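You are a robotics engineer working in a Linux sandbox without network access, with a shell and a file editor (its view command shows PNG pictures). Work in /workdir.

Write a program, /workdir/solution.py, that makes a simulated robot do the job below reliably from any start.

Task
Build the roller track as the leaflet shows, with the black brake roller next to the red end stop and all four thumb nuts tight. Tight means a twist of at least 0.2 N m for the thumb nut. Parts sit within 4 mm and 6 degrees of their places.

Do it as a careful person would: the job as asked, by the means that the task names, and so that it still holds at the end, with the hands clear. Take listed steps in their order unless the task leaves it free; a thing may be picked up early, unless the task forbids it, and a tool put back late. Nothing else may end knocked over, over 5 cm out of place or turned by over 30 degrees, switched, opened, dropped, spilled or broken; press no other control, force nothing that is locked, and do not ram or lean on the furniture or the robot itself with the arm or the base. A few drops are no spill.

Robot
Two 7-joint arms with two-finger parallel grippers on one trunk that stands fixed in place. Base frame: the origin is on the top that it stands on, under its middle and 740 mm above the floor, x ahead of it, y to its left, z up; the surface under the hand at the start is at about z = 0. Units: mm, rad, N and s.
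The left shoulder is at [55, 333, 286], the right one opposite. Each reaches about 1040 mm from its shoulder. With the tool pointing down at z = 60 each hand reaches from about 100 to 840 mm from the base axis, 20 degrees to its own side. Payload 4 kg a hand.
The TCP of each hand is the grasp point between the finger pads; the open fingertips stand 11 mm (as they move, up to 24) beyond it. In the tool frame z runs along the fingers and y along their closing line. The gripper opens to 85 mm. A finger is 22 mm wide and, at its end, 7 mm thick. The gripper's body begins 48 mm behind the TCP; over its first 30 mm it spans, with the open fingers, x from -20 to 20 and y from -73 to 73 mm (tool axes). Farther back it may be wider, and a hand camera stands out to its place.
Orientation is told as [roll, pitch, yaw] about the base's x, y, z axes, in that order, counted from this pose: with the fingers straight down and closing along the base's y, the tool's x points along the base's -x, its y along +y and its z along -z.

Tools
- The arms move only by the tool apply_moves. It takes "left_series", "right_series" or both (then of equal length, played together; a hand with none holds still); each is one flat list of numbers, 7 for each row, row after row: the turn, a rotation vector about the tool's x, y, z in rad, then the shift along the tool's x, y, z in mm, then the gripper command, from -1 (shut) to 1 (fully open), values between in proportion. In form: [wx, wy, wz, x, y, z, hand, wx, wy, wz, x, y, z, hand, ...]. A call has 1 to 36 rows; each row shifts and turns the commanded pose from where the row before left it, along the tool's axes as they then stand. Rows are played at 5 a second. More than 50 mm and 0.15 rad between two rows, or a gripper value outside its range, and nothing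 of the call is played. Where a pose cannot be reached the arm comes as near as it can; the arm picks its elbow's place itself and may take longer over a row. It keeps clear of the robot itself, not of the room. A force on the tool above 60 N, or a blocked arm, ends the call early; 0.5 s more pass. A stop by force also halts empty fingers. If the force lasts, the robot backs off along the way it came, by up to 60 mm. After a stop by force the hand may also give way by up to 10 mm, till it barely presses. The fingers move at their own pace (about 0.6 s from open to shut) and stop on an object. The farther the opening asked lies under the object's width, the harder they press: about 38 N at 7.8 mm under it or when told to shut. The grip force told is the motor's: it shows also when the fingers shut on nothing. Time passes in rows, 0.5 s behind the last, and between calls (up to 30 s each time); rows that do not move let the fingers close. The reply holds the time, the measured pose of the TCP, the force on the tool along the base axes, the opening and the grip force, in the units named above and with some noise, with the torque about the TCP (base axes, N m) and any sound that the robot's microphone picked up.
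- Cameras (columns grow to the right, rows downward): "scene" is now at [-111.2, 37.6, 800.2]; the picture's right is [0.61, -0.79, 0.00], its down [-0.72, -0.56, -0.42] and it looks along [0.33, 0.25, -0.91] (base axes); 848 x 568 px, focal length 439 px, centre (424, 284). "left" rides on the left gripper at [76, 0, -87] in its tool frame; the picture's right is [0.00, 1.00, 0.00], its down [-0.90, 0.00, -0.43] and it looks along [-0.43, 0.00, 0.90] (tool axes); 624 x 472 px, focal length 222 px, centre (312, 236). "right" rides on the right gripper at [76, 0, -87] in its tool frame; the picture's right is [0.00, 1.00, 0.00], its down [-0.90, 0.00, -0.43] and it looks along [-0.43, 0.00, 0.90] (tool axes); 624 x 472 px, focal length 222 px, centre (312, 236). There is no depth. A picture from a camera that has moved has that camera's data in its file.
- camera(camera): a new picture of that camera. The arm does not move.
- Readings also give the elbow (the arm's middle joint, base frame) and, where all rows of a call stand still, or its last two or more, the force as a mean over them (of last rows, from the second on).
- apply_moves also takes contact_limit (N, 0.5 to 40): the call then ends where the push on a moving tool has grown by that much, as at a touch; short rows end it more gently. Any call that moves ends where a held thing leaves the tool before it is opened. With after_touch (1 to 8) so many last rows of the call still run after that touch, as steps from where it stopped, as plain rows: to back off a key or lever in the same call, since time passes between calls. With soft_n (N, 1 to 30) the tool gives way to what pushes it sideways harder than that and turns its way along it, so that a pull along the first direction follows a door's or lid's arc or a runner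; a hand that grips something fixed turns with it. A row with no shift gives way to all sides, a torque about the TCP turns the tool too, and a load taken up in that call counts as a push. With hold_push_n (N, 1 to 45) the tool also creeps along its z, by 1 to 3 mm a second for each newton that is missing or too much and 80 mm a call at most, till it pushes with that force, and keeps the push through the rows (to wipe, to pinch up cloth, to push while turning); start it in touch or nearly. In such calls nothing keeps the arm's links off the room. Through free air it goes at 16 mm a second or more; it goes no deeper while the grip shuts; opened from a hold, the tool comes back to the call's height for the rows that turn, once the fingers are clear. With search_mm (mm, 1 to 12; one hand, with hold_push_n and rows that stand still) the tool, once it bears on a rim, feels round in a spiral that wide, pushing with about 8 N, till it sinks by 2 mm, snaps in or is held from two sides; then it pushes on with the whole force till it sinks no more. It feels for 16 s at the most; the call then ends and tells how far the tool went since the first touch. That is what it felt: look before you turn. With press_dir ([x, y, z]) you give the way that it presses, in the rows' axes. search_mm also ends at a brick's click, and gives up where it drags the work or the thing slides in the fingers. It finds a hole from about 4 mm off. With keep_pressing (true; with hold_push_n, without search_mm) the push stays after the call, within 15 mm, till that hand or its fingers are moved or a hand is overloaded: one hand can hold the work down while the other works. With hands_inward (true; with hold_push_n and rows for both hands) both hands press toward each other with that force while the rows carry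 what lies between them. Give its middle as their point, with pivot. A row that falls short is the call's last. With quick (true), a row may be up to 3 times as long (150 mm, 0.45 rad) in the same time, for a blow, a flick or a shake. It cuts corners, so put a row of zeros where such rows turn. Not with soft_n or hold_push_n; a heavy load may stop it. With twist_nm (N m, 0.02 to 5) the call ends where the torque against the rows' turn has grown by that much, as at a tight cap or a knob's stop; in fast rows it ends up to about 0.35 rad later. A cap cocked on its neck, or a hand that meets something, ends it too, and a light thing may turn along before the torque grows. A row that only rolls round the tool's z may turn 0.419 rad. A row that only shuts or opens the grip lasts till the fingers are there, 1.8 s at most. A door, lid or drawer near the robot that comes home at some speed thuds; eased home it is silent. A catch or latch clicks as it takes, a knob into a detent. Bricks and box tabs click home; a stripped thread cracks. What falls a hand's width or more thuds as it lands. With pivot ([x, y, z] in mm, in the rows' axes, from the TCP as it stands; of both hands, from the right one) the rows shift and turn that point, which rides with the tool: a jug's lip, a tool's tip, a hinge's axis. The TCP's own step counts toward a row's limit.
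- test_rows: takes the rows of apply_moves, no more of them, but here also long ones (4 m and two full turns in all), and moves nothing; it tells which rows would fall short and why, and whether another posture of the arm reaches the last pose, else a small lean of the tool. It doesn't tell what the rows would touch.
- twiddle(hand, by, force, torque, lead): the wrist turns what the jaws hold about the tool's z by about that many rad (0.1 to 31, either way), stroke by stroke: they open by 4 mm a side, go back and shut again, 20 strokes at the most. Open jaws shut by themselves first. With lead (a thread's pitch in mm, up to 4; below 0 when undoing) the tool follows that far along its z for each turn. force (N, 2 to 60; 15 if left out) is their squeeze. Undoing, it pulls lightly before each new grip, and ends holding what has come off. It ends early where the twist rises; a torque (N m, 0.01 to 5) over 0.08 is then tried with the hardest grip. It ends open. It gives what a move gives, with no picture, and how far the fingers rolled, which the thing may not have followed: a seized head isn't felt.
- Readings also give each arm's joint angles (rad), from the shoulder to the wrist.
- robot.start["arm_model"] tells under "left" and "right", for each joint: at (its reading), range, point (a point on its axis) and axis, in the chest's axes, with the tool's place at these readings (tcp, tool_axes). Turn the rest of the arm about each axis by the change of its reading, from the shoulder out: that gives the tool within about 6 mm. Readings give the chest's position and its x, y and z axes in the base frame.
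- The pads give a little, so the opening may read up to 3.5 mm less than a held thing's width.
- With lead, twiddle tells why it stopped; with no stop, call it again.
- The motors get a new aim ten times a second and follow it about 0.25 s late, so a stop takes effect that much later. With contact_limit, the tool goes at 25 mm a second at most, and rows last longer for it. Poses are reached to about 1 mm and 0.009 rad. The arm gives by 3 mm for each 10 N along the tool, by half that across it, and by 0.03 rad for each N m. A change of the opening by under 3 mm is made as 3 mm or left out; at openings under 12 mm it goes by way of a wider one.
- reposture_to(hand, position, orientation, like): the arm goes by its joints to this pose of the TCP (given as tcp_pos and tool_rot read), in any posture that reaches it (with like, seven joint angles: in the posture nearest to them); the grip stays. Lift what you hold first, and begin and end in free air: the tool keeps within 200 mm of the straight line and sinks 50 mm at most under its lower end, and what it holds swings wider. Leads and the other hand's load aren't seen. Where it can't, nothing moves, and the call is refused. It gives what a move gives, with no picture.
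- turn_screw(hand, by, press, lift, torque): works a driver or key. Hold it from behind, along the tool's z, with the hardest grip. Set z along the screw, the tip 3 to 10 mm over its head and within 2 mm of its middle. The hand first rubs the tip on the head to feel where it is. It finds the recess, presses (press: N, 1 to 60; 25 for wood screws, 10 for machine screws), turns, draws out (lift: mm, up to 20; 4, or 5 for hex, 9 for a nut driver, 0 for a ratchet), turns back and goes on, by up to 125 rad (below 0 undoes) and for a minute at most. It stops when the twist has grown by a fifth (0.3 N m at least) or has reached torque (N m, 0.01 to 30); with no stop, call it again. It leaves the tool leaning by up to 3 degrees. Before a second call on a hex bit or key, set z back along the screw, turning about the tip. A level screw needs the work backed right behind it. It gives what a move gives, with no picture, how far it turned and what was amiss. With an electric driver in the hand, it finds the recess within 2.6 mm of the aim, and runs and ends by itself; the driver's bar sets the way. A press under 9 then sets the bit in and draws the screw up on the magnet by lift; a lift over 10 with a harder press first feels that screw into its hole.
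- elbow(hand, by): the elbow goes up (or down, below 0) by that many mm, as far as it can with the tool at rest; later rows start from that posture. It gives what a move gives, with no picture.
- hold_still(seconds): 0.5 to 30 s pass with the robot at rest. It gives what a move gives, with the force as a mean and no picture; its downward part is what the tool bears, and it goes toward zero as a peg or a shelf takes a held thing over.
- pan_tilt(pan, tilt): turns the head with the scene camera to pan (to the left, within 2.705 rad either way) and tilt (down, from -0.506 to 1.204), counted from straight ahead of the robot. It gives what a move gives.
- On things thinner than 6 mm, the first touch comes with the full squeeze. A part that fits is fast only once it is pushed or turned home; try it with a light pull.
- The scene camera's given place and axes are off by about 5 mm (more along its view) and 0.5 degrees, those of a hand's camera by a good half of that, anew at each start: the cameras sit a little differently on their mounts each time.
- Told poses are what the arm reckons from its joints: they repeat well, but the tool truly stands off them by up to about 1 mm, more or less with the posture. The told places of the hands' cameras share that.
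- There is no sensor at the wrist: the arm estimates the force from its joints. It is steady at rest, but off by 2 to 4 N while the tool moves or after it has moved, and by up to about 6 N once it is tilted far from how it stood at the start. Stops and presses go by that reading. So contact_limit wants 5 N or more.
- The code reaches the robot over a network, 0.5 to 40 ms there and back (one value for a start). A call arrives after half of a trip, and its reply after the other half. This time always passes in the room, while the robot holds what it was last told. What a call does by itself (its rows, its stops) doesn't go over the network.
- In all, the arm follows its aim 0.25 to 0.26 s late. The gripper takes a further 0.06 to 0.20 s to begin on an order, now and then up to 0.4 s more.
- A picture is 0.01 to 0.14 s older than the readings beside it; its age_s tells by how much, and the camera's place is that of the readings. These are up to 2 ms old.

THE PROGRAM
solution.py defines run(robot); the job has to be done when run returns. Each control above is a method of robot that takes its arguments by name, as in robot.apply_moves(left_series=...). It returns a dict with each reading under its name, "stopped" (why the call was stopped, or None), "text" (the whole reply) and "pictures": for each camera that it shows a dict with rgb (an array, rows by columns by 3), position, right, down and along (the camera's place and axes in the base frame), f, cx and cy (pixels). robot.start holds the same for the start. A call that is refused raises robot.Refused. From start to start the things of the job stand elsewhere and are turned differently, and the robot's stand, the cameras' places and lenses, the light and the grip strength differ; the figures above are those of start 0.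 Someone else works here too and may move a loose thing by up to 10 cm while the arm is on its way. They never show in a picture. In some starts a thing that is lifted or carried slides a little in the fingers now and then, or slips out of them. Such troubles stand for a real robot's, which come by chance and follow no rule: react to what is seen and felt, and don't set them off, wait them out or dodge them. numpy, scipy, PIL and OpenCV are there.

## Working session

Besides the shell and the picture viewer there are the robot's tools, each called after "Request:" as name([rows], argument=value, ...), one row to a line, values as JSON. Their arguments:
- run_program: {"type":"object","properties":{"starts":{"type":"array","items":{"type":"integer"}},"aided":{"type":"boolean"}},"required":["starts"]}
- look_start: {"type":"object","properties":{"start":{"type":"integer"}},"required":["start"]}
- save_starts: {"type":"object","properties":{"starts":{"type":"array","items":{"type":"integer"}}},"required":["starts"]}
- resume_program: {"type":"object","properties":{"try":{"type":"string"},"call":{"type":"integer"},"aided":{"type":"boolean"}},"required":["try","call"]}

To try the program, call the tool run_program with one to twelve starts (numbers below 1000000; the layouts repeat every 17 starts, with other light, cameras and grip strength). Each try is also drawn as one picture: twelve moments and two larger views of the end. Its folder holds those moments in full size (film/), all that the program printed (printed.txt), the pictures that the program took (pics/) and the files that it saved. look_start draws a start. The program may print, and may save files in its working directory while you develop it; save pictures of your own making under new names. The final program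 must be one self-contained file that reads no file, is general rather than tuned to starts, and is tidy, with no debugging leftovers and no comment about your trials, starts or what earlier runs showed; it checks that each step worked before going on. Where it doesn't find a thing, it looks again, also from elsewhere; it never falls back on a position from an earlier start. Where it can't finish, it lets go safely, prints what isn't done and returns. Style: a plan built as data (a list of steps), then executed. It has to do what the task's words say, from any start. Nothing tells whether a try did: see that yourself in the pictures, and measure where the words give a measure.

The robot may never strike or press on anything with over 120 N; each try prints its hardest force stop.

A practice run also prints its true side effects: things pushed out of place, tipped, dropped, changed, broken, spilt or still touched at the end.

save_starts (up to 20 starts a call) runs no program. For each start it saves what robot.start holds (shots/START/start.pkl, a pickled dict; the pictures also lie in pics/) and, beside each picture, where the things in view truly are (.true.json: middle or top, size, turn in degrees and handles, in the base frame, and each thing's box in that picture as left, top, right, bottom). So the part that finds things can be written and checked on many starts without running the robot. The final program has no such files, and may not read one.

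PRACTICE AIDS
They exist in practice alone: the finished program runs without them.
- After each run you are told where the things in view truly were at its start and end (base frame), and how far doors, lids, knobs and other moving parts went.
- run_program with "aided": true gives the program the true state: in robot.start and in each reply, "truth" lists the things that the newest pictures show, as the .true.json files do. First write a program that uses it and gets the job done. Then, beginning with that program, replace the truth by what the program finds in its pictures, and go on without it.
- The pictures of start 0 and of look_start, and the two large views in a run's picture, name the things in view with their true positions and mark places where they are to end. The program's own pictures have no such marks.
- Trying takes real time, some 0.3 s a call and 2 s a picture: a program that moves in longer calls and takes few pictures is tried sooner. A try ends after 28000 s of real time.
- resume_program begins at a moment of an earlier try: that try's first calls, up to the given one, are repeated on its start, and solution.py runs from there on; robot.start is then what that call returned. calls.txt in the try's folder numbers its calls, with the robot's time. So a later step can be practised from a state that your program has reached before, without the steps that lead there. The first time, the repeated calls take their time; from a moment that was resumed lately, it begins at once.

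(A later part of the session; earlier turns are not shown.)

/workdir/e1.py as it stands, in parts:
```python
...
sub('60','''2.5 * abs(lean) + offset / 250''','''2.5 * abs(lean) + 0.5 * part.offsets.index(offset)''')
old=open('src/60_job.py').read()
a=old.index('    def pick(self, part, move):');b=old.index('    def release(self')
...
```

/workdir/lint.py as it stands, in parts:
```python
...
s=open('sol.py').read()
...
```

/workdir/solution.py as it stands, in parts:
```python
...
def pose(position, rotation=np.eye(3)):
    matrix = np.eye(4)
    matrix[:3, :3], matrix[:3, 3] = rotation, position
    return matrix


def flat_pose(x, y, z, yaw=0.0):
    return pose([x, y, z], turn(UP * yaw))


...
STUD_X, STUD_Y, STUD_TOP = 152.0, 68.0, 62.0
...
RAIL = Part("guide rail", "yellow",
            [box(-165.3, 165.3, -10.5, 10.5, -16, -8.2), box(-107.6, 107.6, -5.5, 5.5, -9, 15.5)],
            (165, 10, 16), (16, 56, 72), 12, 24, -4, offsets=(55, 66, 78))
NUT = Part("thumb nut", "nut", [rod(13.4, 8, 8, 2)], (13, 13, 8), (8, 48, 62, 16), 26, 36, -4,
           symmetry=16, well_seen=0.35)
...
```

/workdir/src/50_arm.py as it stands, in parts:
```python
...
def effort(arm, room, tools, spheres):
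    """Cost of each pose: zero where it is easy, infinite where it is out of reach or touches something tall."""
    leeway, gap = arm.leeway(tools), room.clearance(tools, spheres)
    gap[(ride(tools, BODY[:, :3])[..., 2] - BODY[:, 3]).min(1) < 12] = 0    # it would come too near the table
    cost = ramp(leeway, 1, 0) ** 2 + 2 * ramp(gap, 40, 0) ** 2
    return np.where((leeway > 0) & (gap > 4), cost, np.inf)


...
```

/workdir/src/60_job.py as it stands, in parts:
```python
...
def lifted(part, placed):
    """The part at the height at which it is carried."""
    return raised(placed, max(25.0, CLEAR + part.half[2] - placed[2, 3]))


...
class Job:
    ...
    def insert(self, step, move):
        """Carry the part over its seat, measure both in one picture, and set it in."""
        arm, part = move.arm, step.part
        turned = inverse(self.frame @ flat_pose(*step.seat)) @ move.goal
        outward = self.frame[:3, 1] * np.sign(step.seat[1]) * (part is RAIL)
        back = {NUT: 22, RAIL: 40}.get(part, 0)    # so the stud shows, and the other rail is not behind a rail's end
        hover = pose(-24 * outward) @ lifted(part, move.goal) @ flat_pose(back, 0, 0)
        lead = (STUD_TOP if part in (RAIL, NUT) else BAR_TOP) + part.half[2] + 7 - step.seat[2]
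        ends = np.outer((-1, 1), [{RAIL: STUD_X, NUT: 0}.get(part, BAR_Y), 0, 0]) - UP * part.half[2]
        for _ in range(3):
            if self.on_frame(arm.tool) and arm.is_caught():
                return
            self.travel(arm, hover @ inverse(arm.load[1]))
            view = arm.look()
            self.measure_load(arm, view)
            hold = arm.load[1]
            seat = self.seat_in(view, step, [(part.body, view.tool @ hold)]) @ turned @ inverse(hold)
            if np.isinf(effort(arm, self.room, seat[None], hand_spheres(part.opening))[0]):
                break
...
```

```bash
cd /workdir; python3 - <<'E'
p='src/60_job.py';s=open(p).read()
old=s[s.index("        back = {NUT: 22, RAIL: 40}"):s.index("        lead = (STUD_TOP")]
new='''        hover = pose(-24 * outward) @ lifted(part, move.goal)
        aside = hover @ flat_pose({NUT: 22, RAIL: 40}.get(part, 0), 0, 0)
        if part is NUT or effort(arm, self.room, (aside @ move.grip)[None], arm.spheres)[0] < 0.9:
            hover = aside    # from there a nut's stud shows, and a rail's end is not seen against the other rail
'''
open(p,'w').write(s.replace(old,new))
E
diff src/60_job.py src_final4/60_job.py; sed -n 25,64p src/50_arm.py; python3 build.py final; python3 lint.py; awk 'length>120' solution.py; cp solution.py solution_final5.py; rm -rf src_final5; cp -r src src_final5; cat mock.py | head -60
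```

```text
548,551c548
<         hover = pose(-24 * outward) @ lifted(part, move.goal)
<         aside = hover @ flat_pose({NUT: 22, RAIL: 40}.get(part, 0), 0, 0)
<         if part is NUT or effort(arm, self.room, (aside @ move.grip)[None], arm.spheres)[0] < 0.9:
<             hover = aside    # from there a nut's stud shows, and a rail's end is not seen against the other rail
---
>         hover = pose(-24 * outward) @ lifted(part, move.goal) @ flat_pose(22 * (part is NUT), 0, 0)
class Arm:
    """One arm: its commanded pose, its readings and its camera."""

    def __init__(self, robot, name, readings):
        self.robot, self.name, self.readings = robot, name, readings
        self.side = 1 if name == "left" else -1
        axis = np.array([*robot.start["arm_model"][name]["point"][0][:2], 0.0])
        self.shoulder = axis + robot.start["chest position"]
        self.aim, self.opening, self.mount = self.tool, 85.0, MOUNT
        self.first_view = View(robot.start["pictures"][name], self.reading("tcp_pos"), self.width)
        self.load = None      # (part, its pose in the tool's axes)
        self.parked = False

    def reading(self, key):
        return self.readings[f"{self.name}_{key}"]

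    @property
    def tool(self):
        rotation = Rotation.from_euler("xyz", self.reading("tool_rot")).as_matrix()
        return pose(self.reading("tcp_pos"), rotation @ TOOL_DOWN)

    @property
    def width(self):
        return self.reading("width")

    @property
    def spheres(self):
        if self.load is None:
            return hand_spheres(self.opening)
        return loaded_spheres(*self.load)

    @property
    def is_wound_up(self):
        """Whether a joint is near its end, or the shoulder has flipped over."""
        joints = self.reading("joint angles")
        return np.abs(joints)[[0, 2, 4]].max() > 2.3 or joints[1] < -0.1

    def holds(self, part):
        return abs(self.width - part.held_width) < 3.5 and self.reading("finger_force") > 8

once: []
from dv import *
import sys
LAY=L('lay.pkl')
class Mock:
    class Refused(Exception): pass
    def __init__(s,n):
        s.start=L(f'shots/{n}/start.pkl');s.r=dict(s.start);s.rows=0;s.job=None;s.gap=99;s.top=0;s.ex=defaultdict(lambda:np.zeros(3,int))
        s.T={h:pose(s.r[h+'_tcp_pos'],Rotation.from_euler('xyz',s.r[h+'_tool_rot']).as_matrix()@TOOL_DOWN) for h in HANDS}
    def reposture_to(s,hand,position,orientation,like):
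        s.T[hand]=pose(position,Rotation.from_euler("xyz",orientation).as_matrix()@TOOL_DOWN);s.r[hand+"_joint angles"]=like;s.r[hand+"_tcp_pos"]=np.array(position);s.r[hand+"_tool_rot"]=orientation;s.rep=1
        return {**{k:v for k,v in s.r.items() if k.startswith(HANDS)},"stopped":None,"text":""}
    def test_rows(s,**k): return {'text':'ok'}
    def apply_moves(s,**k):
        for a in s.job.arms:
            h=a.name
            if h+'_series' in k:
                q=list(s.r[h+'_joint angles']);sp=a.polar_now()[3]
                for r in np.reshape(k[h+'_series'],(-1,7)):
                    assert np.linalg.norm(r[3:6])<=50 and (np.linalg.norm(r[:3])<=.15 or (np.linalg.norm(r[[0,1,3,4,5]])<1e-3 and abs(r[2])<=.419)),r
                    s.T[h]=s.T[h]@nudge(np.r_[r[3:6],r[:3]]);s.rows+=1;s.high=max(getattr(s,'high',0),s.T[h][2,3])
                    sp+=wrap(a.polar(s.T[h][None])[0,3]-sp);assert 0<sp<6.29 or s.rows<6,sp
                    s.gap=min(s.gap,s.job.room.clearance(s.T[h][None],a.spheres)[0])
                    if a.load:
                        s.top=max(s.top,s.T[h][2,3]*(a.load[0] is NUT));p=np.abs(apply(inverse(s.job.frame),s.T[h][:3,3]))
                        if s.T[h][2,3]>100 and 'hov' not in s.__dict__: s.ex[a.load[0].name[-3:]]+=[1,outside(p[0]-BAR_END,p[1]-79)<30,outside(p[0]-BAR_END,p[1]-79)<0]
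                q[6]=a.side*(np.pi-sp);s.r[h+'_joint angles']=q
                s.r[h+'_tcp_pos']=s.T[h][:3,3];s.r[h+'_tool_rot']=Rotation.from_matrix(s.T[h][:3,:3]@TOOL_DOWN).as_euler('xyz')
        return {**{k:v for k,v in s.r.items() if k.startswith(HANDS)},'stopped':None,'text':''}
for n in map(int,sys.argv[1:]) if len(sys.argv)>1 else range(17):
    t0=time.time();r=Mock(n);J=Job(r);r.job=J;J.survey(None);o=[]
    try:
        tops=apply(J.frame,np.vstack(FRAME_TOPS))
        for arm in reversed(J.arms):
            J.use(arm);c=[]
            for spin in sorted((0.9,2.4,3.9,5.4),reverse=bool(arm.polar_now()[3]>np.pi)):
                cost,tool=J.viewpoint(arm,tops,150,(spin-.3,spin,spin+.3));c.append(f'{arm.sees(tool[None],tops)[0]*100:.0f}'+('!' if cost>=7 else ''))
                if cost<7: J.travel(arm,tool)
            o.append('cal'+arm.name[0]+'/'.join(c))
        things={p:[flat_pose(*x['centre'],np.radians(x['yaw'])+(np.pi/2 if p in(ROLLER,BRAKE,STOP) else 0)) for x in LAY[n%17]['things'] if x['name']==p.name] for p in (ROLLER,BRAKE,STOP,RAIL,NUT)}
        for st in PLAN:
            if st.action=='fit':
                p=st.part;goal=J.frame@flat_pose(*st.seat)
                while things[p]:
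                    m=J.choose([Piece(p,x,.5) for x in things[p]],goal)
                    if m is None: o.append(p.name[:2]+' NONE');break
                    a=m.arm;a.opening=p.opening;J.travel(a,above(m.lying@m.grip,p.opening));a.line(m.lying@m.grip);a.load=(p,inverse(m.grip))
                    J.travel(a,lifted(p,m.goal)@m.grip);r.hov=1;a.line(m.goal@m.grip);del r.hov;a.load=None;a.line(above(a.aim,p.opening))
                    things[p]=[x for x in things[p] if apart(x,m.lying)>1]
                    lean=-np.arcsin(m.grip[0,2])
                    o.append(p.name[:2]+a.name[0].upper()+(f'@{-m.grip[0,3]:.0f}' if p is RAIL else '')+(f'{lean:+.1f}' if abs(lean)>.01 else '')+('relay' if m.relay else '')+(f'({m.cost+1.5:.1f})' if m.cost>.5 else ''))
                    if not m.relay: break
                    things[p]=[m.goal]+things[p]
                else: o.append(p.name[:2]+' missing')
            if st.action=='tighten':
                stud=apply(J.frame,[*st.seat[:2],56.5]);w=max(J.wrenches(stud),key=lambda w:w[0])[1];a,g,lo,hi=w.arm,NUT.grip(0,w.lean),w.low,w.low+w.span;o.append(f'[{a.name[0]}{hi-lo:.1f}'+(f'{-np.arcsin(g[0,2]):+.1f}' if g[2,2]>-.999 else '')+']');J.use(a);J.travel(a,above(flat_pose(*stud,lo)@g,36))
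        J.leave()
    except Trouble as e: o.append('TROUBLE '+str(e))
    print(n,' '.join(o) if os.environ.get('V') else [x for x in o if 'NONE' in x or 'TROU' in x or 'relay' in x],' '.join(f'{k}{v}' for k,v in r.ex.items()),f'| rows {r.rows} gap {r.gap:.0f} top {r.top:.0f} high {getattr(r,"high",0):.0f} {time.time()-t0:.0f}s',flush=True)
```

Request:
run_program(starts=[1049,1050,1051,1052,1053,1054,1055,1056])

```text
start 1049: the program ran to its end; ended at 937 s after 515 calls; force stops 0; side effects: none; picture: runs/079_start1049/film.png
truly, at the start (base frame, mm): track roller middle [262.0, 946.0, 22.0], turned 110.0 degrees; track roller middle [277.0, 906.0, 22.0], turned 110.0 degrees; track roller middle [307.0, 825.0, 22.0], turned 110.0 degrees; track roller middle [321.0, 785.0, 22.0], turned 110.0 degrees; brake roller middle [290.0, 871.0, 22.0], turned 110.0 degrees; end stop middle [407.0, 172.0, 26.0], turned 156.0 degrees; guide rail middle [438.0, 514.0, 16.0], turned -96.0 degrees; guide rail middle [383.0, 312.0, 16.0], turned 0.0 degrees; thumb nut middle [40.0, 183.0, 8.0], turned 7.0 degrees; thumb nut middle [191.0, 99.0, 8.0], turned -12.0 degrees; thumb nut middle [200.0, 194.0, 8.0], turned 81.0 degrees; thumb nut middle [247.0, 257.0, 8.0], turned 62.0 degrees; leaflet middle [587.0, 593.0, 133.0], turned -89.0 degrees; network card middle [380.0, 0.0, 26.0], turned -90.0 degrees; roll guide middle [285.0, 25.0, 27.0], turned -90.0 degrees; roll guide middle [285.0, -25.0, 27.0], turned -90.0 degrees
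truly, at the end (base frame, mm): track roller middle [306.0, 495.0, 30.0], turned 90.0 degrees; track roller middle [306.0, 545.0, 30.0], turned 90.0 degrees; track roller middle [305.0, 595.0, 30.0], turned 90.0 degrees; track roller middle [305.0, 646.0, 30.0], turned 90.0 degrees; brake roller middle [305.0, 445.0, 30.0], turned 90.0 degrees; end stop middle [305.0, 405.0, 40.0], turned 90.0 degrees; guide rail middle [373.0, 520.0, 56.0], turned -90.0 degrees; guide rail middle [237.0, 520.0, 56.0], turned 90.0 degrees; thumb nut middle [373.0, 368.0, 56.0], turned -57.0 degrees; thumb nut middle [237.0, 368.0, 56.0], turned -55.0 degrees; thumb nut middle [373.0, 672.0, 56.0], turned -24.0 degrees; thumb nut middle [237.0, 672.0, 56.0], turned -68.0 degrees; battery pack middle [225.0, -630.0, 28.0], turned -90.0 degrees; spare printer cover middle [375.0, -595.0, 32.0], turned -90.0 degrees; bearing clip middle [215.0, -570.0, 9.0], turned -90.0 degrees; bearing clip middle [215.0, -515.0, 9.0], turned -90.0 degrees
The track is built.

start 1050: the program ran to its end; ended at 813 s after 481 calls; force stops 0; side effects: none; picture: runs/079_start1050/film.png
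truly, at the start (base frame, mm): track roller middle [296.0, 423.0, 22.0], turned 99.0 degrees; track roller middle [303.0, 380.0, 22.0], turned 99.0 degrees; track roller middle [317.0, 295.0, 22.0], turned 99.0 degrees; track roller middle [324.0, 253.0, 22.0], turned 99.0 degrees; brake roller middle [309.0, 343.0, 22.0], turned 99.0 degrees; end stop middle [410.0, -323.0, 26.0], turned -91.0 degrees; guide rail middle [217.0, -187.0, 16.0], turned -4.0 degrees; guide rail middle [351.0, -252.0, 16.0], turned -2.0 degrees; thumb nut middle [12.0, -216.0, 8.0], turned -61.0 degrees; thumb nut middle [145.0, -283.0, 8.0], turned 163.0 degrees; thumb nut middle [161.0, -351.0, 8.0], turned 99.0 degrees; thumb nut middle [265.0, -345.0, 8.0], turned 106.0 degrees; roller rest middle [310.0, 340.0, 6.0], turned -81.0 degrees; leaflet middle [559.0, 61.0, 133.0], turned -89.0 degrees
truly, at the end (base frame, mm): track roller middle [255.0, -5.0, 30.0], turned 90.0 degrees; track roller middle [255.0, 46.0, 30.0], turned 90.0 degrees; track roller middle [255.0, 96.0, 30.0], turned 90.0 degrees; track roller middle [254.0, 145.0, 30.0], turned 90.0 degrees; brake roller middle [254.0, -54.0, 30.0], turned 90.0 degrees; end stop middle [254.0, -95.0, 40.0], turned -90.0 degrees; guide rail middle [187.0, 21.0, 56.0], turned 90.0 degrees; guide rail middle [322.0, 20.0, 56.0], turned 90.0 degrees; thumb nut middle [323.0, -132.0, 56.0], turned -83.0 degrees; thumb nut middle [187.0, -132.0, 56.0], turned 104.0 degrees; thumb nut middle [323.0, 172.0, 56.0], turned -52.0 degrees; thumb nut middle [187.0, 172.0, 56.0], turned 28.0 degrees; purple route label middle [216.0, 767.0, 75.0], turned -90.0 degrees; yellow route label middle [216.0, 706.0, 75.0], turned -90.0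 degrees; narrow label roll middle [355.0, -655.0, 37.0], turned 0.0 degrees; print head middle [255.0, -655.0, 19.0], turned -90.0 degrees
The track is built.

start 1051: the program ran to its end; ended at 899 s after 532 calls; force stops 0; side effects: none; picture: runs/079_start1051/film.png
truly, at the start (base frame, mm): track roller middle [117.0, 216.0, 22.0], turned 102.0 degrees; track roller middle [126.0, 174.0, 22.0], turned 102.0 degrees; track roller middle [144.0, 90.0, 22.0], turned 102.0 degrees; track roller middle [153.0, 48.0, 22.0], turned 102.0 degrees; brake roller middle [133.0, 138.0, 22.0], turned 102.0 degrees; end stop middle [653.0, -329.0, 26.0], turned -40.0 degrees; guide rail middle [339.0, -387.0, 16.0], turned 28.0 degrees; guide rail middle [521.0, -323.0, 16.0], turned 45.0 degrees; thumb nut middle [566.0, -449.0, 8.0], turned 157.0 degrees; thumb nut middle [401.0, -558.0, 8.0], turned 169.0 degrees; thumb nut middle [499.0, -440.0, 8.0], turned 15.0 degrees; thumb nut middle [680.0, -424.0, 8.0], turned -176.0 degrees; peel bar middle [601.0, -594.0, 14.0], turned -45.0 degrees; roll guide middle [643.0, -523.0, 27.0], turned -45.0 degrees; leaflet middle [523.0, 67.0, 133.0], turned -45.0 degrees; roll guide middle [679.0, -559.0, 27.0], turned -45.0 degrees
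truly, at the end (base frame, mm): track roller middle [325.0, -176.0, 30.0], turned 135.0 degrees; track roller middle [290.0, -141.0, 30.0], turned 135.0 degrees; track roller middle [255.0, -105.0, 30.0], turned 135.0 degrees; track roller middle [219.0, -70.0, 30.0], turned 135.0 degrees; brake roller middle [360.0, -212.0, 30.0], turned 135.0 degrees; end stop middle [389.0, -240.0, 40.0], turned -45.0 degrees; guide rail middle [260.0, -208.0, 56.0], turned -45.0 degrees; guide rail middle [355.0, -110.0, 56.0], turned 135.0 degrees; thumb nut middle [248.0, -4.0, 56.0], turned 180.0 degrees; thumb nut middle [367.0, -315.0, 56.0], turned 146.0 degrees; thumb nut middle [152.0, -100.0, 56.0], turned 21.0 degrees; thumb nut middle [463.0, -218.0, 56.0], turned 133.0 degrees
fit guide rail 1: stopped in row 6 (right hand): the held thing left the tool; the commanded pose is now the measured one
The track is built.

start 1052: the program ran to its end; ended at 824 s after 491 calls; force stops 0; side effects: none; picture: runs/079_start1052/film.png
truly, at the start (base frame, mm): track roller middle [107.0, 209.0, 22.0], turned 136.0 degrees; track roller middle [138.0, 179.0, 22.0], turned 136.0 degrees; track roller middle [200.0, 119.0, 22.0], turned 136.0 degrees; track roller middle [231.0, 89.0, 22.0], turned 136.0 degrees; brake roller middle [165.0, 153.0, 22.0], turned 136.0 degrees; end stop middle [733.0, -306.0, 26.0], turned -6.0 degrees; guide rail middle [370.0, -397.0, 16.0], turned -140.0 degrees; guide rail middle [565.0, -322.0, 16.0], turned 45.0 degrees; thumb nut middle [347.0, -503.0, 8.0], turned -36.0 degrees; thumb nut middle [523.0, -599.0, 8.0], turned 96.0 degrees; thumb nut middle [525.0, -467.0, 8.0], turned 140.0 degrees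; thumb nut middle [649.0, -364.0, 8.0], turned -166.0 degrees; leaflet middle [515.0, 77.0, 133.0], turned -45.0 degrees; peel bar middle [601.0, -594.0, 14.0], turned -45.0 degrees; roll guide middle [643.0, -523.0, 27.0], turned -45.0 degrees; roll guide middle [679.0, -559.0, 27.0], turned -45.0 degrees
truly, at the end (base frame, mm): track roller middle [325.0, -176.0, 30.0], turned -45.0 degrees; track roller middle [289.0, -142.0, 30.0], turned -45.0 degrees; track roller middle [254.0, -106.0, 30.0], turned 135.0 degrees; track roller middle [219.0, -70.0, 30.0], turned 135.0 degrees; brake roller middle [360.0, -212.0, 30.0], turned 135.0 degrees; end stop middle [389.0, -241.0, 40.0], turned -45.0 degrees; guide rail middle [259.0, -208.0, 56.0], turned 135.0 degrees; guide rail middle [356.0, -111.0, 56.0], turned 135.0 degrees; thumb nut middle [367.0, -315.0, 56.0], turned -87.0 degrees; thumb nut middle [248.0, -4.0, 56.0], turned 134.0 degrees; thumb nut middle [152.0, -100.0, 56.0], turned 113.0 degrees; thumb nut middle [463.0, -218.0, 56.0], turned 166.0 degrees
The track is built.

start 1053: the program ran to its end; ended at 871 s after 521 calls; force stops 0; side effects: none; picture: runs/079_start1053/film.png
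truly, at the start (base frame, mm): track roller middle [440.0, 378.0, 22.0], turned 70.0 degrees; track roller middle [425.0, 338.0, 22.0], turned 70.0 degrees; track roller middle [396.0, 257.0, 22.0], turned 70.0 degrees; track roller middle [381.0, 217.0, 22.0], turned 70.0 degrees; brake roller middle [412.0, 302.0, 22.0], turned 70.0 degrees; end stop middle [542.0, -380.0, 26.0], turned -85.0 degrees; guide rail middle [302.0, -225.0, 16.0], turned -174.0 degrees; guide rail middle [387.0, -293.0, 16.0], turned -1.0 degrees; thumb nut middle [158.0, -363.0, 8.0], turned -101.0 degrees; thumb nut middle [206.0, -460.0, 8.0], turned 120.0 degrees; thumb nut middle [213.0, -396.0, 8.0], turned 89.0 degrees; thumb nut middle [388.0, -413.0, 8.0], turned 38.0 degrees; leaflet middle [611.0, -45.0, 133.0], turned -89.0 degrees; roller rest middle [411.0, 300.0, 6.0], turned -110.0 degrees
truly, at the end (base frame, mm): track roller middle [304.0, -54.0, 30.0], turned 90.0 degrees; track roller middle [304.0, -4.0, 30.0], turned 90.0 degrees; track roller middle [304.0, 45.0, 30.0], turned 90.0 degrees; track roller middle [305.0, 96.0, 30.0], turned 90.0 degrees; brake roller middle [304.0, -105.0, 30.0], turned 90.0 degrees; end stop middle [306.0, -145.0, 40.0], turned -90.0 degrees; guide rail middle [373.0, -30.0, 56.0], turned -90.0 degrees; guide rail middle [236.0, -29.0, 56.0], turned 90.0 degrees; thumb nut middle [373.0, -182.0, 56.0], turned -93.0 degrees; thumb nut middle [237.0, -182.0, 56.0], turned 90.0 degrees; thumb nut middle [373.0, 122.0, 56.0], turned 10.0 degrees; thumb nut middle [237.0, 122.0, 56.0], turned 91.0 degrees; purple route label middle [266.0, 717.0, 75.0], turned -90.0 degrees; yellow route label middle [266.0, 656.0, 75.0], turned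 -90.0 degrees; label dispenser middle [301.0, 778.0, 38.0], turned -90.0 degrees; narrow label roll middle [405.0, -705.0, 37.0], turned 0.0 degrees
fit the end stop: stopped in row 7 (right hand): the held thing left the tool; the commanded pose is now the measured one
fit guide rail 1: the fingers did not get the guide rail
The track is built.

start 1054: the program ran to its end; ended at 821 s after 484 calls; force stops 0; side effects: none; picture: runs/079_start1054/film.png
truly, at the start (base frame, mm): track roller middle [188.0, 785.0, 22.0], turned 118.0 degrees; track roller middle [208.0, 747.0, 22.0], turned 118.0 degrees; track roller middle [248.0, 670.0, 22.0], turned 118.0 degrees; track roller middle [268.0, 632.0, 22.0], turned 118.0 degrees; brake roller middle [226.0, 713.0, 22.0], turned 118.0 degrees; end stop middle [462.0, 21.0, 26.0], turned -160.0 degrees; guide rail middle [445.0, 307.0, 16.0], turned 95.0 degrees; guide rail middle [203.0, 133.0, 16.0], turned -15.0 degrees; thumb nut middle [210.0, -33.0, 8.0], turned 0.0 degrees; thumb nut middle [98.0, 32.0, 8.0], turned 36.0 degrees; thumb nut middle [200.0, 41.0, 8.0], turned -43.0 degrees; thumb nut middle [347.0, 27.0, 8.0], turned 11.0 degrees; roller rest middle [227.0, 711.0, 6.0], turned -62.0 degrees; network card middle [380.0, -150.0, 26.0], turned -90.0 degrees; roll guide middle [285.0, -125.0, 27.0], turned -90.0 degrees; roll guide middle [285.0, -175.0, 27.0], turned -90.0 degrees
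truly, at the end (base frame, mm): track roller middle [305.0, 345.0, 30.0], turned 90.0 degrees; track roller middle [305.0, 396.0, 30.0], turned 90.0 degrees; track roller middle [305.0, 446.0, 30.0], turned 90.0 degrees; track roller middle [306.0, 495.0, 30.0], turned 90.0 degrees; brake roller middle [304.0, 295.0, 30.0], turned 90.0 degrees; end stop middle [305.0, 255.0, 40.0], turned -90.0 degrees; guide rail middle [237.0, 371.0, 56.0], turned -90.0 degrees; guide rail middle [373.0, 371.0, 56.0], turned -90.0 degrees; thumb nut middle [237.0, 218.0, 56.0], turned -77.0 degrees; thumb nut middle [373.0, 218.0, 56.0], turned -63.0 degrees; thumb nut middle [373.0, 522.0, 56.0], turned -53.0 degrees; thumb nut middle [237.0, 522.0, 56.0], turned 69.0 degrees; spare printer cover middle [375.0, -745.0, 32.0], turned -90.0 degrees; battery pack middle [225.0, -780.0, 28.0], turned -90.0 degrees; bearing clip middle [215.0, -665.0, 9.0], turned -90.0 degrees; bearing clip middle [215.0, -720.0, 9.0], turned -90.0 degrees
The track is built.

start 1055: the program ran to its end; ended at 866 s after 496 calls; force stops 0; side effects: none; picture: runs/079_start1055/film.png
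truly, at the start (base frame, mm): track roller middle [196.0, 293.0, 22.0], turned 128.0 degrees; track roller middle [222.0, 259.0, 22.0], turned 128.0 degrees; track roller middle [275.0, 191.0, 22.0], turned 128.0 degrees; track roller middle [301.0, 157.0, 22.0], turned 128.0 degrees; brake roller middle [245.0, 229.0, 22.0], turned 128.0 degrees; end stop middle [390.0, -455.0, 26.0], turned -90.0 degrees; guide rail middle [340.0, -345.0, 16.0], turned 0.0 degrees; guide rail middle [360.0, -405.0, 16.0], turned 5.0 degrees; thumb nut middle [281.0, -558.0, 8.0], turned -59.0 degrees; thumb nut middle [271.0, -484.0, 8.0], turned 89.0 degrees; thumb nut middle [224.0, -503.0, 8.0], turned -28.0 degrees; leaflet middle [581.0, -93.0, 133.0], turned -99.0 degrees
truly, at the end (base frame, mm): track roller middle [306.0, -155.0, 30.0], turned 90.0 degrees; track roller middle [304.0, -105.0, 30.0], turned 90.0 degrees; track roller middle [305.0, -55.0, 30.0], turned 90.0 degrees; track roller middle [305.0, -5.0, 30.0], turned 90.0 degrees; brake roller middle [305.0, -205.0, 30.0], turned 90.0 degrees; end stop middle [306.0, -245.0, 40.0], turned -90.0 degrees; guide rail middle [237.0, -130.0, 56.0], turned 90.0 degrees; guide rail middle [373.0, -131.0, 56.0], turned 90.0 degrees; thumb nut middle [373.0, -282.0, 56.0], turned -172.0 degrees; thumb nut middle [237.0, 22.0, 56.0], turned -21.0 degrees; thumb nut middle [373.0, 22.0, 56.0], turned -52.0 degrees; thumb nut middle [237.0, -282.0, 56.0], turned -75.0 degrees; purple route label middle [266.0, 617.0, 75.0], turned -90.0 degrees; yellow route label middle [266.0, 556.0, 75.0], turned -90.0 degrees; label dispenser middle [301.0, 678.0, 38.0], turned -90.0 degrees; platen roller middle [229.0,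 -803.0, 17.0], turned 0.0 degrees
The track is built.

start 1056: the program ran to its end; ended at 1112 s after 583 calls; force stops 0; side effects: none; picture: runs/079_start1056/film.png
truly, at the start (base frame, mm): track roller middle [286.0, 671.0, 22.0], turned 116.0 degrees; track roller middle [305.0, 633.0, 22.0], turned 116.0 degrees; track roller middle [342.0, 555.0, 22.0], turned 116.0 degrees; track roller middle [360.0, 516.0, 22.0], turned 116.0 degrees; brake roller middle [321.0, 599.0, 22.0], turned 116.0 degrees; end stop middle [430.0, -91.0, 26.0], turned -87.0 degrees; guide rail middle [328.0, 53.0, 16.0], turned 4.0 degrees; guide rail middle [340.0, 3.0, 16.0], turned 0.0 degrees; thumb nut middle [32.0, 107.0, 8.0], turned -178.0 degrees; thumb nut middle [98.0, -151.0, 8.0], turned -50.0 degrees; thumb nut middle [305.0, -68.0, 8.0], turned 62.0 degrees; thumb nut middle [224.0, -142.0, 8.0], turned -173.0 degrees; leaflet middle [576.0, 383.0, 133.0], turned -86.0 degrees; roller rest middle [322.0, 596.0, 6.0], turned -64.0 degrees; roll guide middle [285.0, -225.0, 27.0], turned -90.0 degrees; network card middle [380.0, -250.0, 26.0], turned -90.0 degrees
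truly, at the end (base frame, mm): track roller middle [305.0, 296.0, 30.0], turned 90.0 degrees; track roller middle [305.0, 246.0, 30.0], turned 90.0 degrees; track roller middle [304.0, 346.0, 30.0], turned 90.0 degrees; track roller middle [304.0, 396.0, 30.0], turned 90.0 degrees; brake roller middle [305.0, 196.0, 30.0], turned 90.0 degrees; end stop middle [305.0, 155.0, 40.0], turned -90.0 degrees; guide rail middle [237.0, 271.0, 56.0], turned -90.0 degrees; guide rail middle [373.0, 271.0, 56.0], turned 90.0 degrees; thumb nut middle [373.0, 118.0, 56.0], turned -167.0 degrees; thumb nut middle [373.0, 422.0, 56.0], turned -42.0 degrees; thumb nut middle [237.0, 422.0, 56.0], turned 95.0 degrees; thumb nut middle [237.0, 118.0, 56.0], turned 143.0 degrees; spare printer base middle [301.0, -620.0, 28.0], turned -90.0 degrees; bearing clip middle [215.0, -765.0, 9.0], turned -90.0 degrees; spare printer cover middle [375.0, -845.0, 32.0], turned -90.0 degrees; bearing clip middle [215.0, -820.0, 9.0], turned -90.0 degrees
fit thumb nut 2: the fingers did not get the thumb nut
The track is built.
```

View /workdir/runs/079_start1053/film.png

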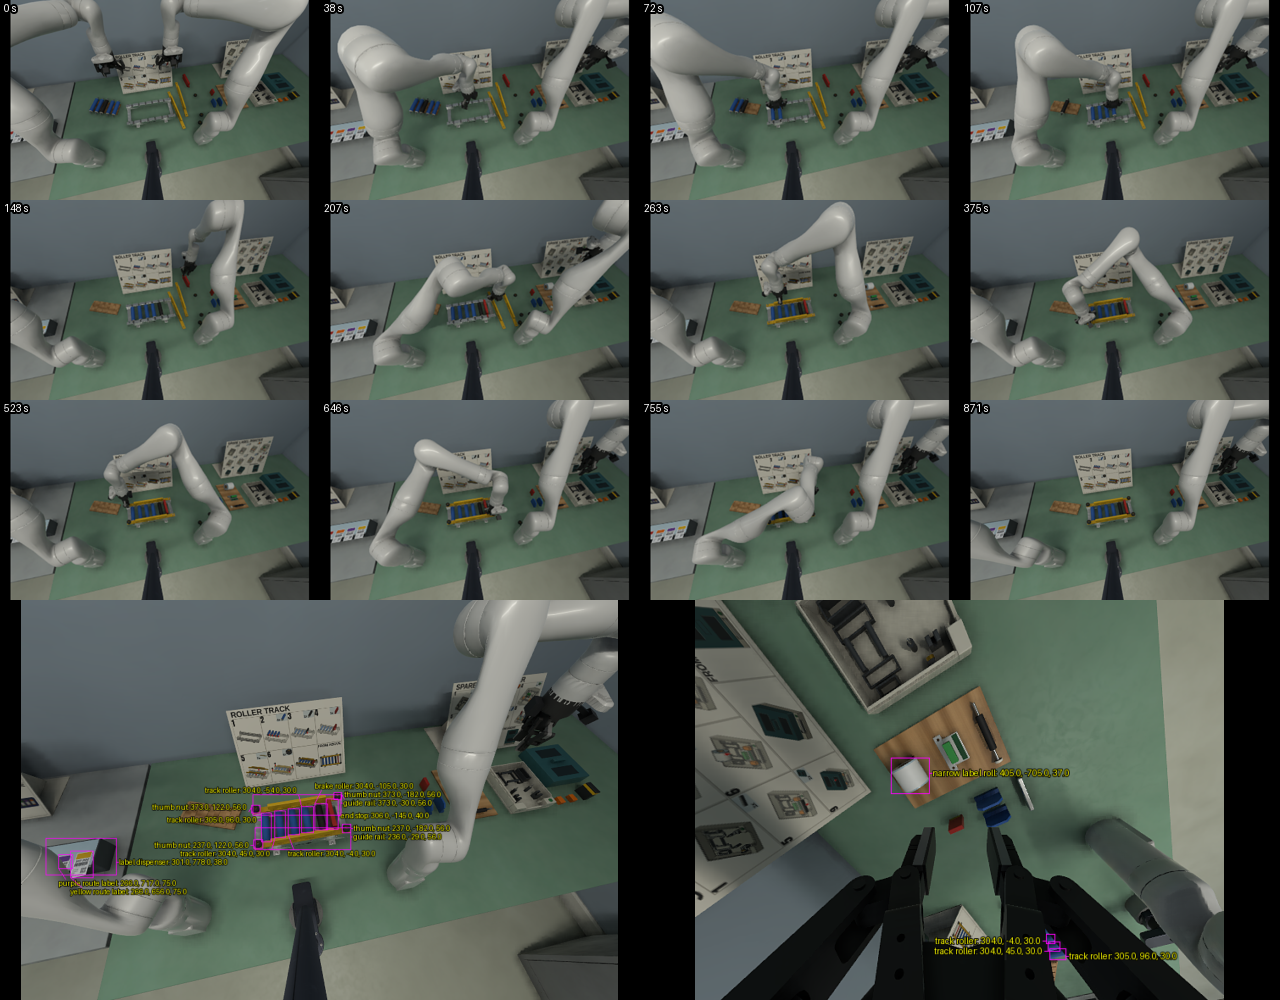

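Request:
run_program(starts=[1057,1058,1059,1060,1061,1062,1063,1064])

```text
start 1057: the program ran to its end; ended at 879 s after 507 calls; force stops 0; side effects: none; picture: runs/080_start1057/film.png
truly, at the start (base frame, mm): track roller middle [415.0, 470.0, 22.0], turned 85.0 degrees; track roller middle [411.0, 427.0, 22.0], turned 85.0 degrees; track roller middle [403.0, 341.0, 22.0], turned 85.0 degrees; track roller middle [399.0, 299.0, 22.0], turned 85.0 degrees; brake roller middle [407.0, 390.0, 22.0], turned 85.0 degrees; end stop middle [447.0, -269.0, 26.0], turned -79.0 degrees; guide rail middle [430.0, 21.0, 16.0], turned 86.0 degrees; guide rail middle [189.0, -197.0, 16.0], turned -176.0 degrees; thumb nut middle [156.0, -314.0, 8.0], turned -166.0 degrees; thumb nut middle [150.0, -375.0, 8.0], turned -51.0 degrees; thumb nut middle [315.0, -262.0, 8.0], turned 99.0 degrees; thumb nut middle [422.0, -330.0, 8.0], turned -145.0 degrees; roller rest middle [407.0, 387.0, 6.0], turned -95.0 degrees; leaflet middle [592.0, 33.0, 133.0], turned -97.0 degrees
truly, at the end (base frame, mm): track roller middle [304.0, 45.0, 30.0], turned 90.0 degrees; track roller middle [305.0, 96.0, 30.0], turned 90.0 degrees; track roller middle [305.0, 146.0, 30.0], turned 90.0 degrees; track roller middle [305.0, 196.0, 30.0], turned 90.0 degrees; brake roller middle [305.0, -5.0, 30.0], turned 90.0 degrees; end stop middle [306.0, -45.0, 40.0], turned -90.0 degrees; guide rail middle [373.0, 71.0, 56.0], turned 90.0 degrees; guide rail middle [237.0, 70.0, 56.0], turned 90.0 degrees; thumb nut middle [237.0, -82.0, 56.0], turned 107.0 degrees; thumb nut middle [373.0, -82.0, 56.0], turned -153.0 degrees; thumb nut middle [237.0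, 222.0, 56.0], turned 13.0 degrees; thumb nut middle [373.0, 222.0, 56.0], turned -139.0 degrees; narrow label roll middle [405.0, -605.0, 37.0], turned 0.0 degrees; print head middle [305.0, -605.0, 19.0], turned -90.0 degrees; platen roller middle [229.0, -603.0, 17.0], turned 0.0 degrees; spare printer base middle [301.0, -820.0, 28.0], turned -90.0 degrees
fit guide rail 1: the fingers did not get the guide rail
The track is built.

start 1058: the program ran to its end; ended at 840 s after 478 calls; force stops 0; side effects: none; picture: runs/080_start1058/film.png
truly, at the start (base frame, mm): track roller middle [383.0, 825.0, 22.0], turned 75.0 degrees; track roller middle [372.0, 784.0, 22.0], turned 75.0 degrees; track roller middle [350.0, 701.0, 22.0], turned 75.0 degrees; track roller middle [339.0, 659.0, 22.0], turned 75.0 degrees; brake roller middle [362.0, 747.0, 22.0], turned 75.0 degrees; end stop middle [425.0, 29.0, 26.0], turned -71.0 degrees; guide rail middle [299.0, 215.0, 16.0], turned 175.0 degrees; guide rail middle [353.0, 132.0, 16.0], turned -176.0 degrees; thumb nut middle [87.0, 140.0, 8.0], turned -157.0 degrees; thumb nut middle [143.0, 128.0, 8.0], turned 90.0 degrees; thumb nut middle [239.0, 21.0, 8.0], turned 146.0 degrees; thumb nut middle [297.0, 15.0, 8.0], turned 113.0 degrees; network card middle [380.0, -100.0, 26.0], turned -90.0 degrees; roll guide middle [285.0, -75.0, 27.0], turned -90.0 degrees; roll guide middle [285.0, -125.0, 27.0], turned -90.0 degrees; roller rest middle [362.0, 745.0, 6.0], turned -105.0 degrees
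truly, at the end (base frame, mm): track roller middle [305.0, 396.0, 30.0], turned 90.0 degrees; track roller middle [305.0, 446.0, 30.0], turned 90.0 degrees; track roller middle [305.0, 496.0, 30.0], turned 90.0 degrees; track roller middle [306.0, 545.0, 30.0], turned 90.0 degrees; brake roller middle [304.0, 346.0, 30.0], turned -90.0 degrees; end stop middle [305.0, 305.0, 40.0], turned -90.0 degrees; guide rail middle [237.0, 420.0, 56.0], turned -90.0 degrees; guide rail middle [372.0, 421.0, 56.0], turned -90.0 degrees; thumb nut middle [373.0, 268.0, 56.0], turned 106.0 degrees; thumb nut middle [237.0, 268.0, 56.0], turned 15.0 degrees; thumb nut middle [373.0, 572.0, 56.0], turned 140.0 degrees; thumb nut middle [237.0, 572.0, 56.0], turned 174.0 degrees; spare printer cover middle [375.0, -695.0, 32.0], turned -90.0 degrees; battery pack middle [225.0, -730.0, 28.0], turned -90.0 degrees; bearing clip middle [215.0, -670.0, 9.0], turned -90.0 degrees; bearing clip middle [215.0, -615.0, 9.0], turned -90.0 degrees
The track is built.

start 1059: the program ran to its end; ended at 994 s after 550 calls; force stops 0; side effects: none; picture: runs/080_start1059/film.png
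truly, at the start (base frame, mm): track roller middle [143.0, 811.0, 22.0], turned 127.0 degrees; track roller middle [169.0, 776.0, 22.0], turned 127.0 degrees; track roller middle [221.0, 707.0, 22.0], turned 127.0 degrees; track roller middle [247.0, 673.0, 22.0], turned 127.0 degrees; brake roller middle [192.0, 746.0, 22.0], turned 127.0 degrees; end stop middle [338.0, 37.0, 26.0], turned -172.0 degrees; guide rail middle [328.0, 205.0, 16.0], turned -1.0 degrees; guide rail middle [307.0, 152.0, 16.0], turned -1.0 degrees; thumb nut middle [98.0, 63.0, 8.0], turned -175.0 degrees; thumb nut middle [168.0, 86.0, 8.0], turned -2.0 degrees; thumb nut middle [286.0, 53.0, 8.0], turned 86.0 degrees; thumb nut middle [288.0, 5.0, 8.0], turned 83.0 degrees; network card middle [330.0, -100.0, 26.0], turned -90.0 degrees; roll guide middle [235.0, -75.0, 27.0], turned -90.0 degrees; roller rest middle [193.0, 744.0, 6.0], turned -53.0 degrees; roll guide middle [235.0, -125.0, 27.0], turned -90.0 degrees
truly, at the end (base frame, mm): track roller middle [254.0, 396.0, 30.0], turned 90.0 degrees; track roller middle [254.0, 446.0, 30.0], turned 90.0 degrees; track roller middle [255.0, 496.0, 30.0], turned 90.0 degrees; track roller middle [255.0, 546.0, 30.0], turned 90.0 degrees; brake roller middle [255.0, 345.0, 30.0], turned 90.0 degrees; end stop middle [254.0, 305.0, 40.0], turned -90.0 degrees; guide rail middle [187.0, 421.0, 56.0], turned 90.0 degrees; guide rail middle [323.0, 421.0, 56.0], turned 90.0 degrees; thumb nut middle [323.0, 268.0, 56.0], turned 89.0 degrees; thumb nut middle [187.0, 268.0, 56.0], turned -75.0 degrees; thumb nut middle [187.0, 572.0, 56.0], turned 154.0 degrees; thumb nut middle [323.0, 572.0, 56.0], turned 127.0 degrees; spare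 printer cover middle [325.0, -695.0, 32.0], turned -90.0 degrees; battery pack middle [175.0, -730.0, 28.0], turned -90.0 degrees; bearing clip middle [165.0, -670.0, 9.0], turned -90.0 degrees; bearing clip middle [165.0, -615.0, 9.0], turned -90.0 degrees
The track is built.

start 1060: the program ran to its end; ended at 991 s after 563 calls; force stops 0; side effects: none; picture: runs/080_start1060/film.png
truly, at the start (base frame, mm): track roller middle [240.0, 901.0, 22.0], turned 81.0 degrees; track roller middle [233.0, 859.0, 22.0], turned 81.0 degrees; track roller middle [220.0, 774.0, 22.0], turned 81.0 degrees; track roller middle [213.0, 731.0, 22.0], turned 81.0 degrees; brake roller middle [227.0, 822.0, 22.0], turned 81.0 degrees; end stop middle [384.0, 104.0, 26.0], turned 79.0 degrees; guide rail middle [408.0, 255.0, 16.0], turned 0.0 degrees; guide rail middle [438.0, 205.0, 16.0], turned -2.0 degrees; thumb nut middle [74.0, 159.0, 8.0], turned 175.0 degrees; thumb nut middle [185.0, 48.0, 8.0], turned 174.0 degrees; thumb nut middle [131.0, 236.0, 8.0], turned 111.0 degrees; thumb nut middle [244.0, 84.0, 8.0], turned 75.0 degrees; leaflet middle [609.0, 573.0, 133.0], turned -92.0 degrees; network card middle [380.0, -50.0, 26.0], turned -90.0 degrees; roll guide middle [285.0, -25.0, 27.0], turned -90.0 degrees; roll guide middle [285.0, -75.0, 27.0], turned -90.0 degrees
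truly, at the end (base frame, mm): track roller middle [305.0, 446.0, 30.0], turned 90.0 degrees; track roller middle [305.0, 495.0, 30.0], turned 90.0 degrees; track roller middle [305.0, 545.0, 30.0], turned 90.0 degrees; track roller middle [305.0, 595.0, 30.0], turned 90.0 degrees; brake roller middle [304.0, 395.0, 30.0], turned 90.0 degrees; end stop middle [304.0, 355.0, 40.0], turned 90.0 degrees; guide rail middle [373.0, 471.0, 56.0], turned 90.0 degrees; guide rail middle [236.0, 469.0, 56.0], turned 90.0 degrees; thumb nut middle [237.0, 318.0, 56.0], turned 132.0 degrees; thumb nut middle [373.0, 622.0, 56.0], turned 154.0 degrees; thumb nut middle [373.0, 318.0, 56.0], turned -2.0 degrees; thumb nut middle [237.0, 622.0, 56.0], turned 118.0 degrees; battery pack middle [225.0, -680.0, 28.0], turned -90.0 degrees; spare printer cover middle [375.0, -645.0, 32.0], turned -90.0 degrees; bearing clip middle [215.0, -620.0, 9.0], turned -90.0 degrees; bearing clip middle [215.0, -565.0, 9.0], turned -90.0 degrees
fit thumb nut 4: stopped in row 9 (right hand): the held thing left the tool; the commanded pose is now the measured one
The track is built.

start 1061: the program ran to its end; ended at 931 s after 541 calls; force stops 0; side effects: none; picture: runs/080_start1061/film.png
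truly, at the start (base frame, mm): track roller middle [284.0, 596.0, 22.0], turned 92.0 degrees; track roller middle [285.0, 553.0, 22.0], turned 92.0 degrees; track roller middle [288.0, 467.0, 22.0], turned 92.0 degrees; track roller middle [289.0, 424.0, 22.0], turned 92.0 degrees; brake roller middle [286.0, 515.0, 22.0], turned 92.0 degrees; end stop middle [558.0, -95.0, 26.0], turned -76.0 degrees; guide rail middle [281.0, -41.0, 16.0], turned 1.0 degrees; guide rail middle [247.0, -94.0, 16.0], turned -4.0 degrees; thumb nut middle [129.0, -149.0, 8.0], turned 2.0 degrees; thumb nut middle [132.0, -249.0, 8.0], turned 163.0 degrees; thumb nut middle [368.0, -198.0, 8.0], turned 29.0 degrees; thumb nut middle [295.0, -201.0, 8.0], turned 23.0 degrees; leaflet middle [564.0, 217.0, 133.0], turned -77.0 degrees; roller rest middle [286.0, 512.0, 6.0], turned -88.0 degrees; yellow route label middle [266.0, 856.0, 75.0], turned -90.0 degrees
truly, at the end (base frame, mm): track roller middle [305.0, 146.0, 30.0], turned 90.0 degrees; track roller middle [304.0, 196.0, 30.0], turned 90.0 degrees; track roller middle [304.0, 246.0, 30.0], turned 90.0 degrees; track roller middle [304.0, 296.0, 30.0], turned 90.0 degrees; brake roller middle [304.0, 96.0, 30.0], turned 90.0 degrees; end stop middle [305.0, 55.0, 40.0], turned -90.0 degrees; guide rail middle [237.0, 171.0, 56.0], turned -90.0 degrees; guide rail middle [373.0, 170.0, 56.0], turned -90.0 degrees; thumb nut middle [237.0, 18.0, 56.0], turned -18.0 degrees; thumb nut middle [373.0, 18.0, 56.0], turned 51.0 degrees; thumb nut middle [237.0, 322.0, 56.0], turned 99.0 degrees; thumb nut middle [373.0, 322.0, 56.0], turned -39.0 degrees; yellow route label middle [266.0, 856.0, 75.0], turned -90.0 degrees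; spare printer base middle [301.0, -720.0, 28.0], turned -90.0 degrees; purple route label middle [266.0, 917.0, 75.0], turned -90.0 degrees; narrow label roll middle [405.0, -505.0, 37.0], turned 0.0 degrees
fit guide rail 1: stopped in row 5 (left hand): the held thing left the tool; the commanded pose is now the measured one
fit guide rail 2: stopped in row 4 (left hand): the held thing left the tool; the commanded pose is now the measured one
The track is built.

start 1062: the program ran to its end; ended at 973 s after 529 calls; force stops 0; side effects: none; picture: runs/080_start1062/film.png
truly, at the start (base frame, mm): track roller middle [188.0, 692.0, 22.0], turned 114.0 degrees; track roller middle [205.0, 653.0, 22.0], turned 114.0 degrees; track roller middle [240.0, 574.0, 22.0], turned 114.0 degrees; track roller middle [258.0, 535.0, 22.0], turned 114.0 degrees; brake roller middle [221.0, 618.0, 22.0], turned 114.0 degrees; end stop middle [437.0, -86.0, 26.0], turned 124.0 degrees; guide rail middle [241.0, 51.0, 16.0], turned 2.0 degrees; guide rail middle [335.0, 4.0, 16.0], turned 1.0 degrees; thumb nut middle [185.0, -52.0, 8.0], turned 153.0 degrees; thumb nut middle [108.0, -159.0, 8.0], turned 177.0 degrees; thumb nut middle [291.0, -52.0, 8.0], turned -5.0 degrees; thumb nut middle [283.0, -147.0, 8.0], turned 90.0 degrees; leaflet middle [574.0, 303.0, 133.0], turned -93.0 degrees; roll guide middle [285.0, -225.0, 27.0], turned -90.0 degrees; network card middle [380.0, -250.0, 26.0], turned -90.0 degrees; roller rest middle [222.0, 616.0, 6.0], turned -66.0 degrees
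truly, at the end (base frame, mm): track roller middle [304.0, 246.0, 30.0], turned 90.0 degrees; track roller middle [306.0, 295.0, 30.0], turned 90.0 degrees; track roller middle [305.0, 346.0, 30.0], turned 90.0 degrees; track roller middle [306.0, 396.0, 30.0], turned 90.0 degrees; brake roller middle [305.0, 195.0, 30.0], turned 90.0 degrees; end stop middle [304.0, 155.0, 40.0], turned 90.0 degrees; guide rail middle [237.0, 271.0, 56.0], turned -90.0 degrees; guide rail middle [372.0, 271.0, 56.0], turned 90.0 degrees; thumb nut middle [237.0, 118.0, 56.0], turned 91.0 degrees; thumb nut middle [373.0, 118.0, 56.0], turned -159.0 degrees; thumb nut middle [237.0, 422.0, 56.0], turned -74.0 degrees; thumb nut middle [373.0, 422.0, 56.0], turned 114.0 degrees; spare printer base middle [301.0, -620.0, 28.0], turned -90.0 degrees; bearing clip middle [215.0, -765.0, 9.0], turned -90.0 degrees; spare printer cover middle [375.0, -845.0, 32.0], turned -90.0 degrees; bearing clip middle [215.0, -820.0, 9.0], turned -90.0 degrees
The track is built.

start 1063: the program ran to its end; ended at 873 s after 522 calls; force stops 0; side effects: none; picture: runs/080_start1063/film.png
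truly, at the start (base frame, mm): track roller middle [176.0, 461.0, 22.0], turned 108.0 degrees; track roller middle [190.0, 420.0, 22.0], turned 108.0 degrees; track roller middle [216.0, 338.0, 22.0], turned 108.0 degrees; track roller middle [230.0, 297.0, 22.0], turned 108.0 degrees; brake roller middle [201.0, 384.0, 22.0], turned 108.0 degrees; end stop middle [415.0, -238.0, 26.0], turned -95.0 degrees; guide rail middle [101.0, -152.0, 16.0], turned 178.0 degrees; guide rail middle [340.0, -197.0, 16.0], turned 0.0 degrees; thumb nut middle [147.0, -256.0, 8.0], turned 91.0 degrees; thumb nut middle [288.0, -331.0, 8.0], turned 54.0 degrees; thumb nut middle [282.0, -253.0, 8.0], turned 60.0 degrees; thumb nut middle [500.0, -306.0, 8.0], turned -158.0 degrees; leaflet middle [548.0, 77.0, 133.0], turned -77.0 degrees; roller rest middle [202.0, 382.0, 6.0], turned -72.0 degrees
truly, at the end (base frame, mm): track roller middle [305.0, 45.0, 30.0], turned 90.0 degrees; track roller middle [305.0, 145.0, 30.0], turned 90.0 degrees; track roller middle [305.0, 95.0, 30.0], turned 90.0 degrees; track roller middle [306.0, 195.0, 30.0], turned 90.0 degrees; brake roller middle [304.0, -5.0, 30.0], turned 90.0 degrees; end stop middle [306.0, -45.0, 40.0], turned -90.0 degrees; guide rail middle [237.0, 71.0, 56.0], turned 90.0 degrees; guide rail middle [373.0, 70.0, 56.0], turned -90.0 degrees; thumb nut middle [237.0, -82.0, 56.0], turned 17.0 degrees; thumb nut middle [373.0, 222.0, 56.0], turned 138.0 degrees; thumb nut middle [237.0, 222.0, 56.0], turned -12.0 degrees; thumb nut middle [373.0, -82.0, 56.0], turned 172.0 degrees; yellow route label middle [266.0, 756.0, 75.0], turned -90.0 degrees; purple route label middle [266.0, 817.0, 75.0], turned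 -90.0 degrees; narrow label roll middle [405.0, -605.0, 37.0], turned 0.0 degrees; print head middle [305.0, -605.0, 19.0], turned -90.0 degrees
The track is built.

start 1064: the program ran to its end; ended at 886 s after 508 calls; force stops 0; side effects: none; picture: runs/080_start1064/film.png
truly, at the start (base frame, mm): track roller middle [342.0, 493.0, 22.0], turned 65.0 degrees; track roller middle [324.0, 454.0, 22.0], turned 65.0 degrees; track roller middle [287.0, 376.0, 22.0], turned 65.0 degrees; track roller middle [269.0, 337.0, 22.0], turned 65.0 degrees; brake roller middle [308.0, 420.0, 22.0], turned 65.0 degrees; end stop middle [396.0, -285.0, 26.0], turned -56.0 degrees; guide rail middle [340.0, -145.0, 16.0], turned 0.0 degrees; guide rail middle [340.0, -197.0, 16.0], turned 0.0 degrees; thumb nut middle [124.0, -137.0, 8.0], turned 79.0 degrees; thumb nut middle [162.0, -331.0, 8.0], turned 64.0 degrees; thumb nut middle [254.0, -263.0, 8.0], turned 118.0 degrees; thumb nut middle [472.0, -405.0, 8.0], turned -88.0 degrees; roller rest middle [307.0, 417.0, 6.0], turned -115.0 degrees; leaflet middle [560.0, 98.0, 133.0], turned -91.0 degrees
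truly, at the end (base frame, mm): track roller middle [306.0, 195.0, 30.0], turned 90.0 degrees; track roller middle [305.0, 145.0, 30.0], turned 90.0 degrees; track roller middle [305.0, 45.0, 30.0], turned 90.0 degrees; track roller middle [306.0, 95.0, 30.0], turned 90.0 degrees; brake roller middle [306.0, -4.0, 30.0], turned 90.0 degrees; end stop middle [306.0, -45.0, 40.0], turned -90.0 degrees; guide rail middle [237.0, 70.0, 56.0], turned 90.0 degrees; guide rail middle [374.0, 71.0, 56.0], turned -90.0 degrees; thumb nut middle [373.0, 222.0, 56.0], turned 99.0 degrees; thumb nut middle [373.0, -82.0, 56.0], turned 58.0 degrees; thumb nut middle [237.0, 222.0, 56.0], turned 25.0 degrees; thumb nut middle [237.0, -82.0, 56.0], turned -95.0 degrees; yellow route label middle [266.0, 756.0, 75.0], turned -90.0 degrees; purple route label middle [266.0, 817.0, 75.0], turned -90.0 degrees; narrow label roll middle [405.0, -605.0, 37.0], turned 0.0 degrees; print head middle [305.0, -605.0, 19.0], turned -90.0 degrees
The track is built.
```

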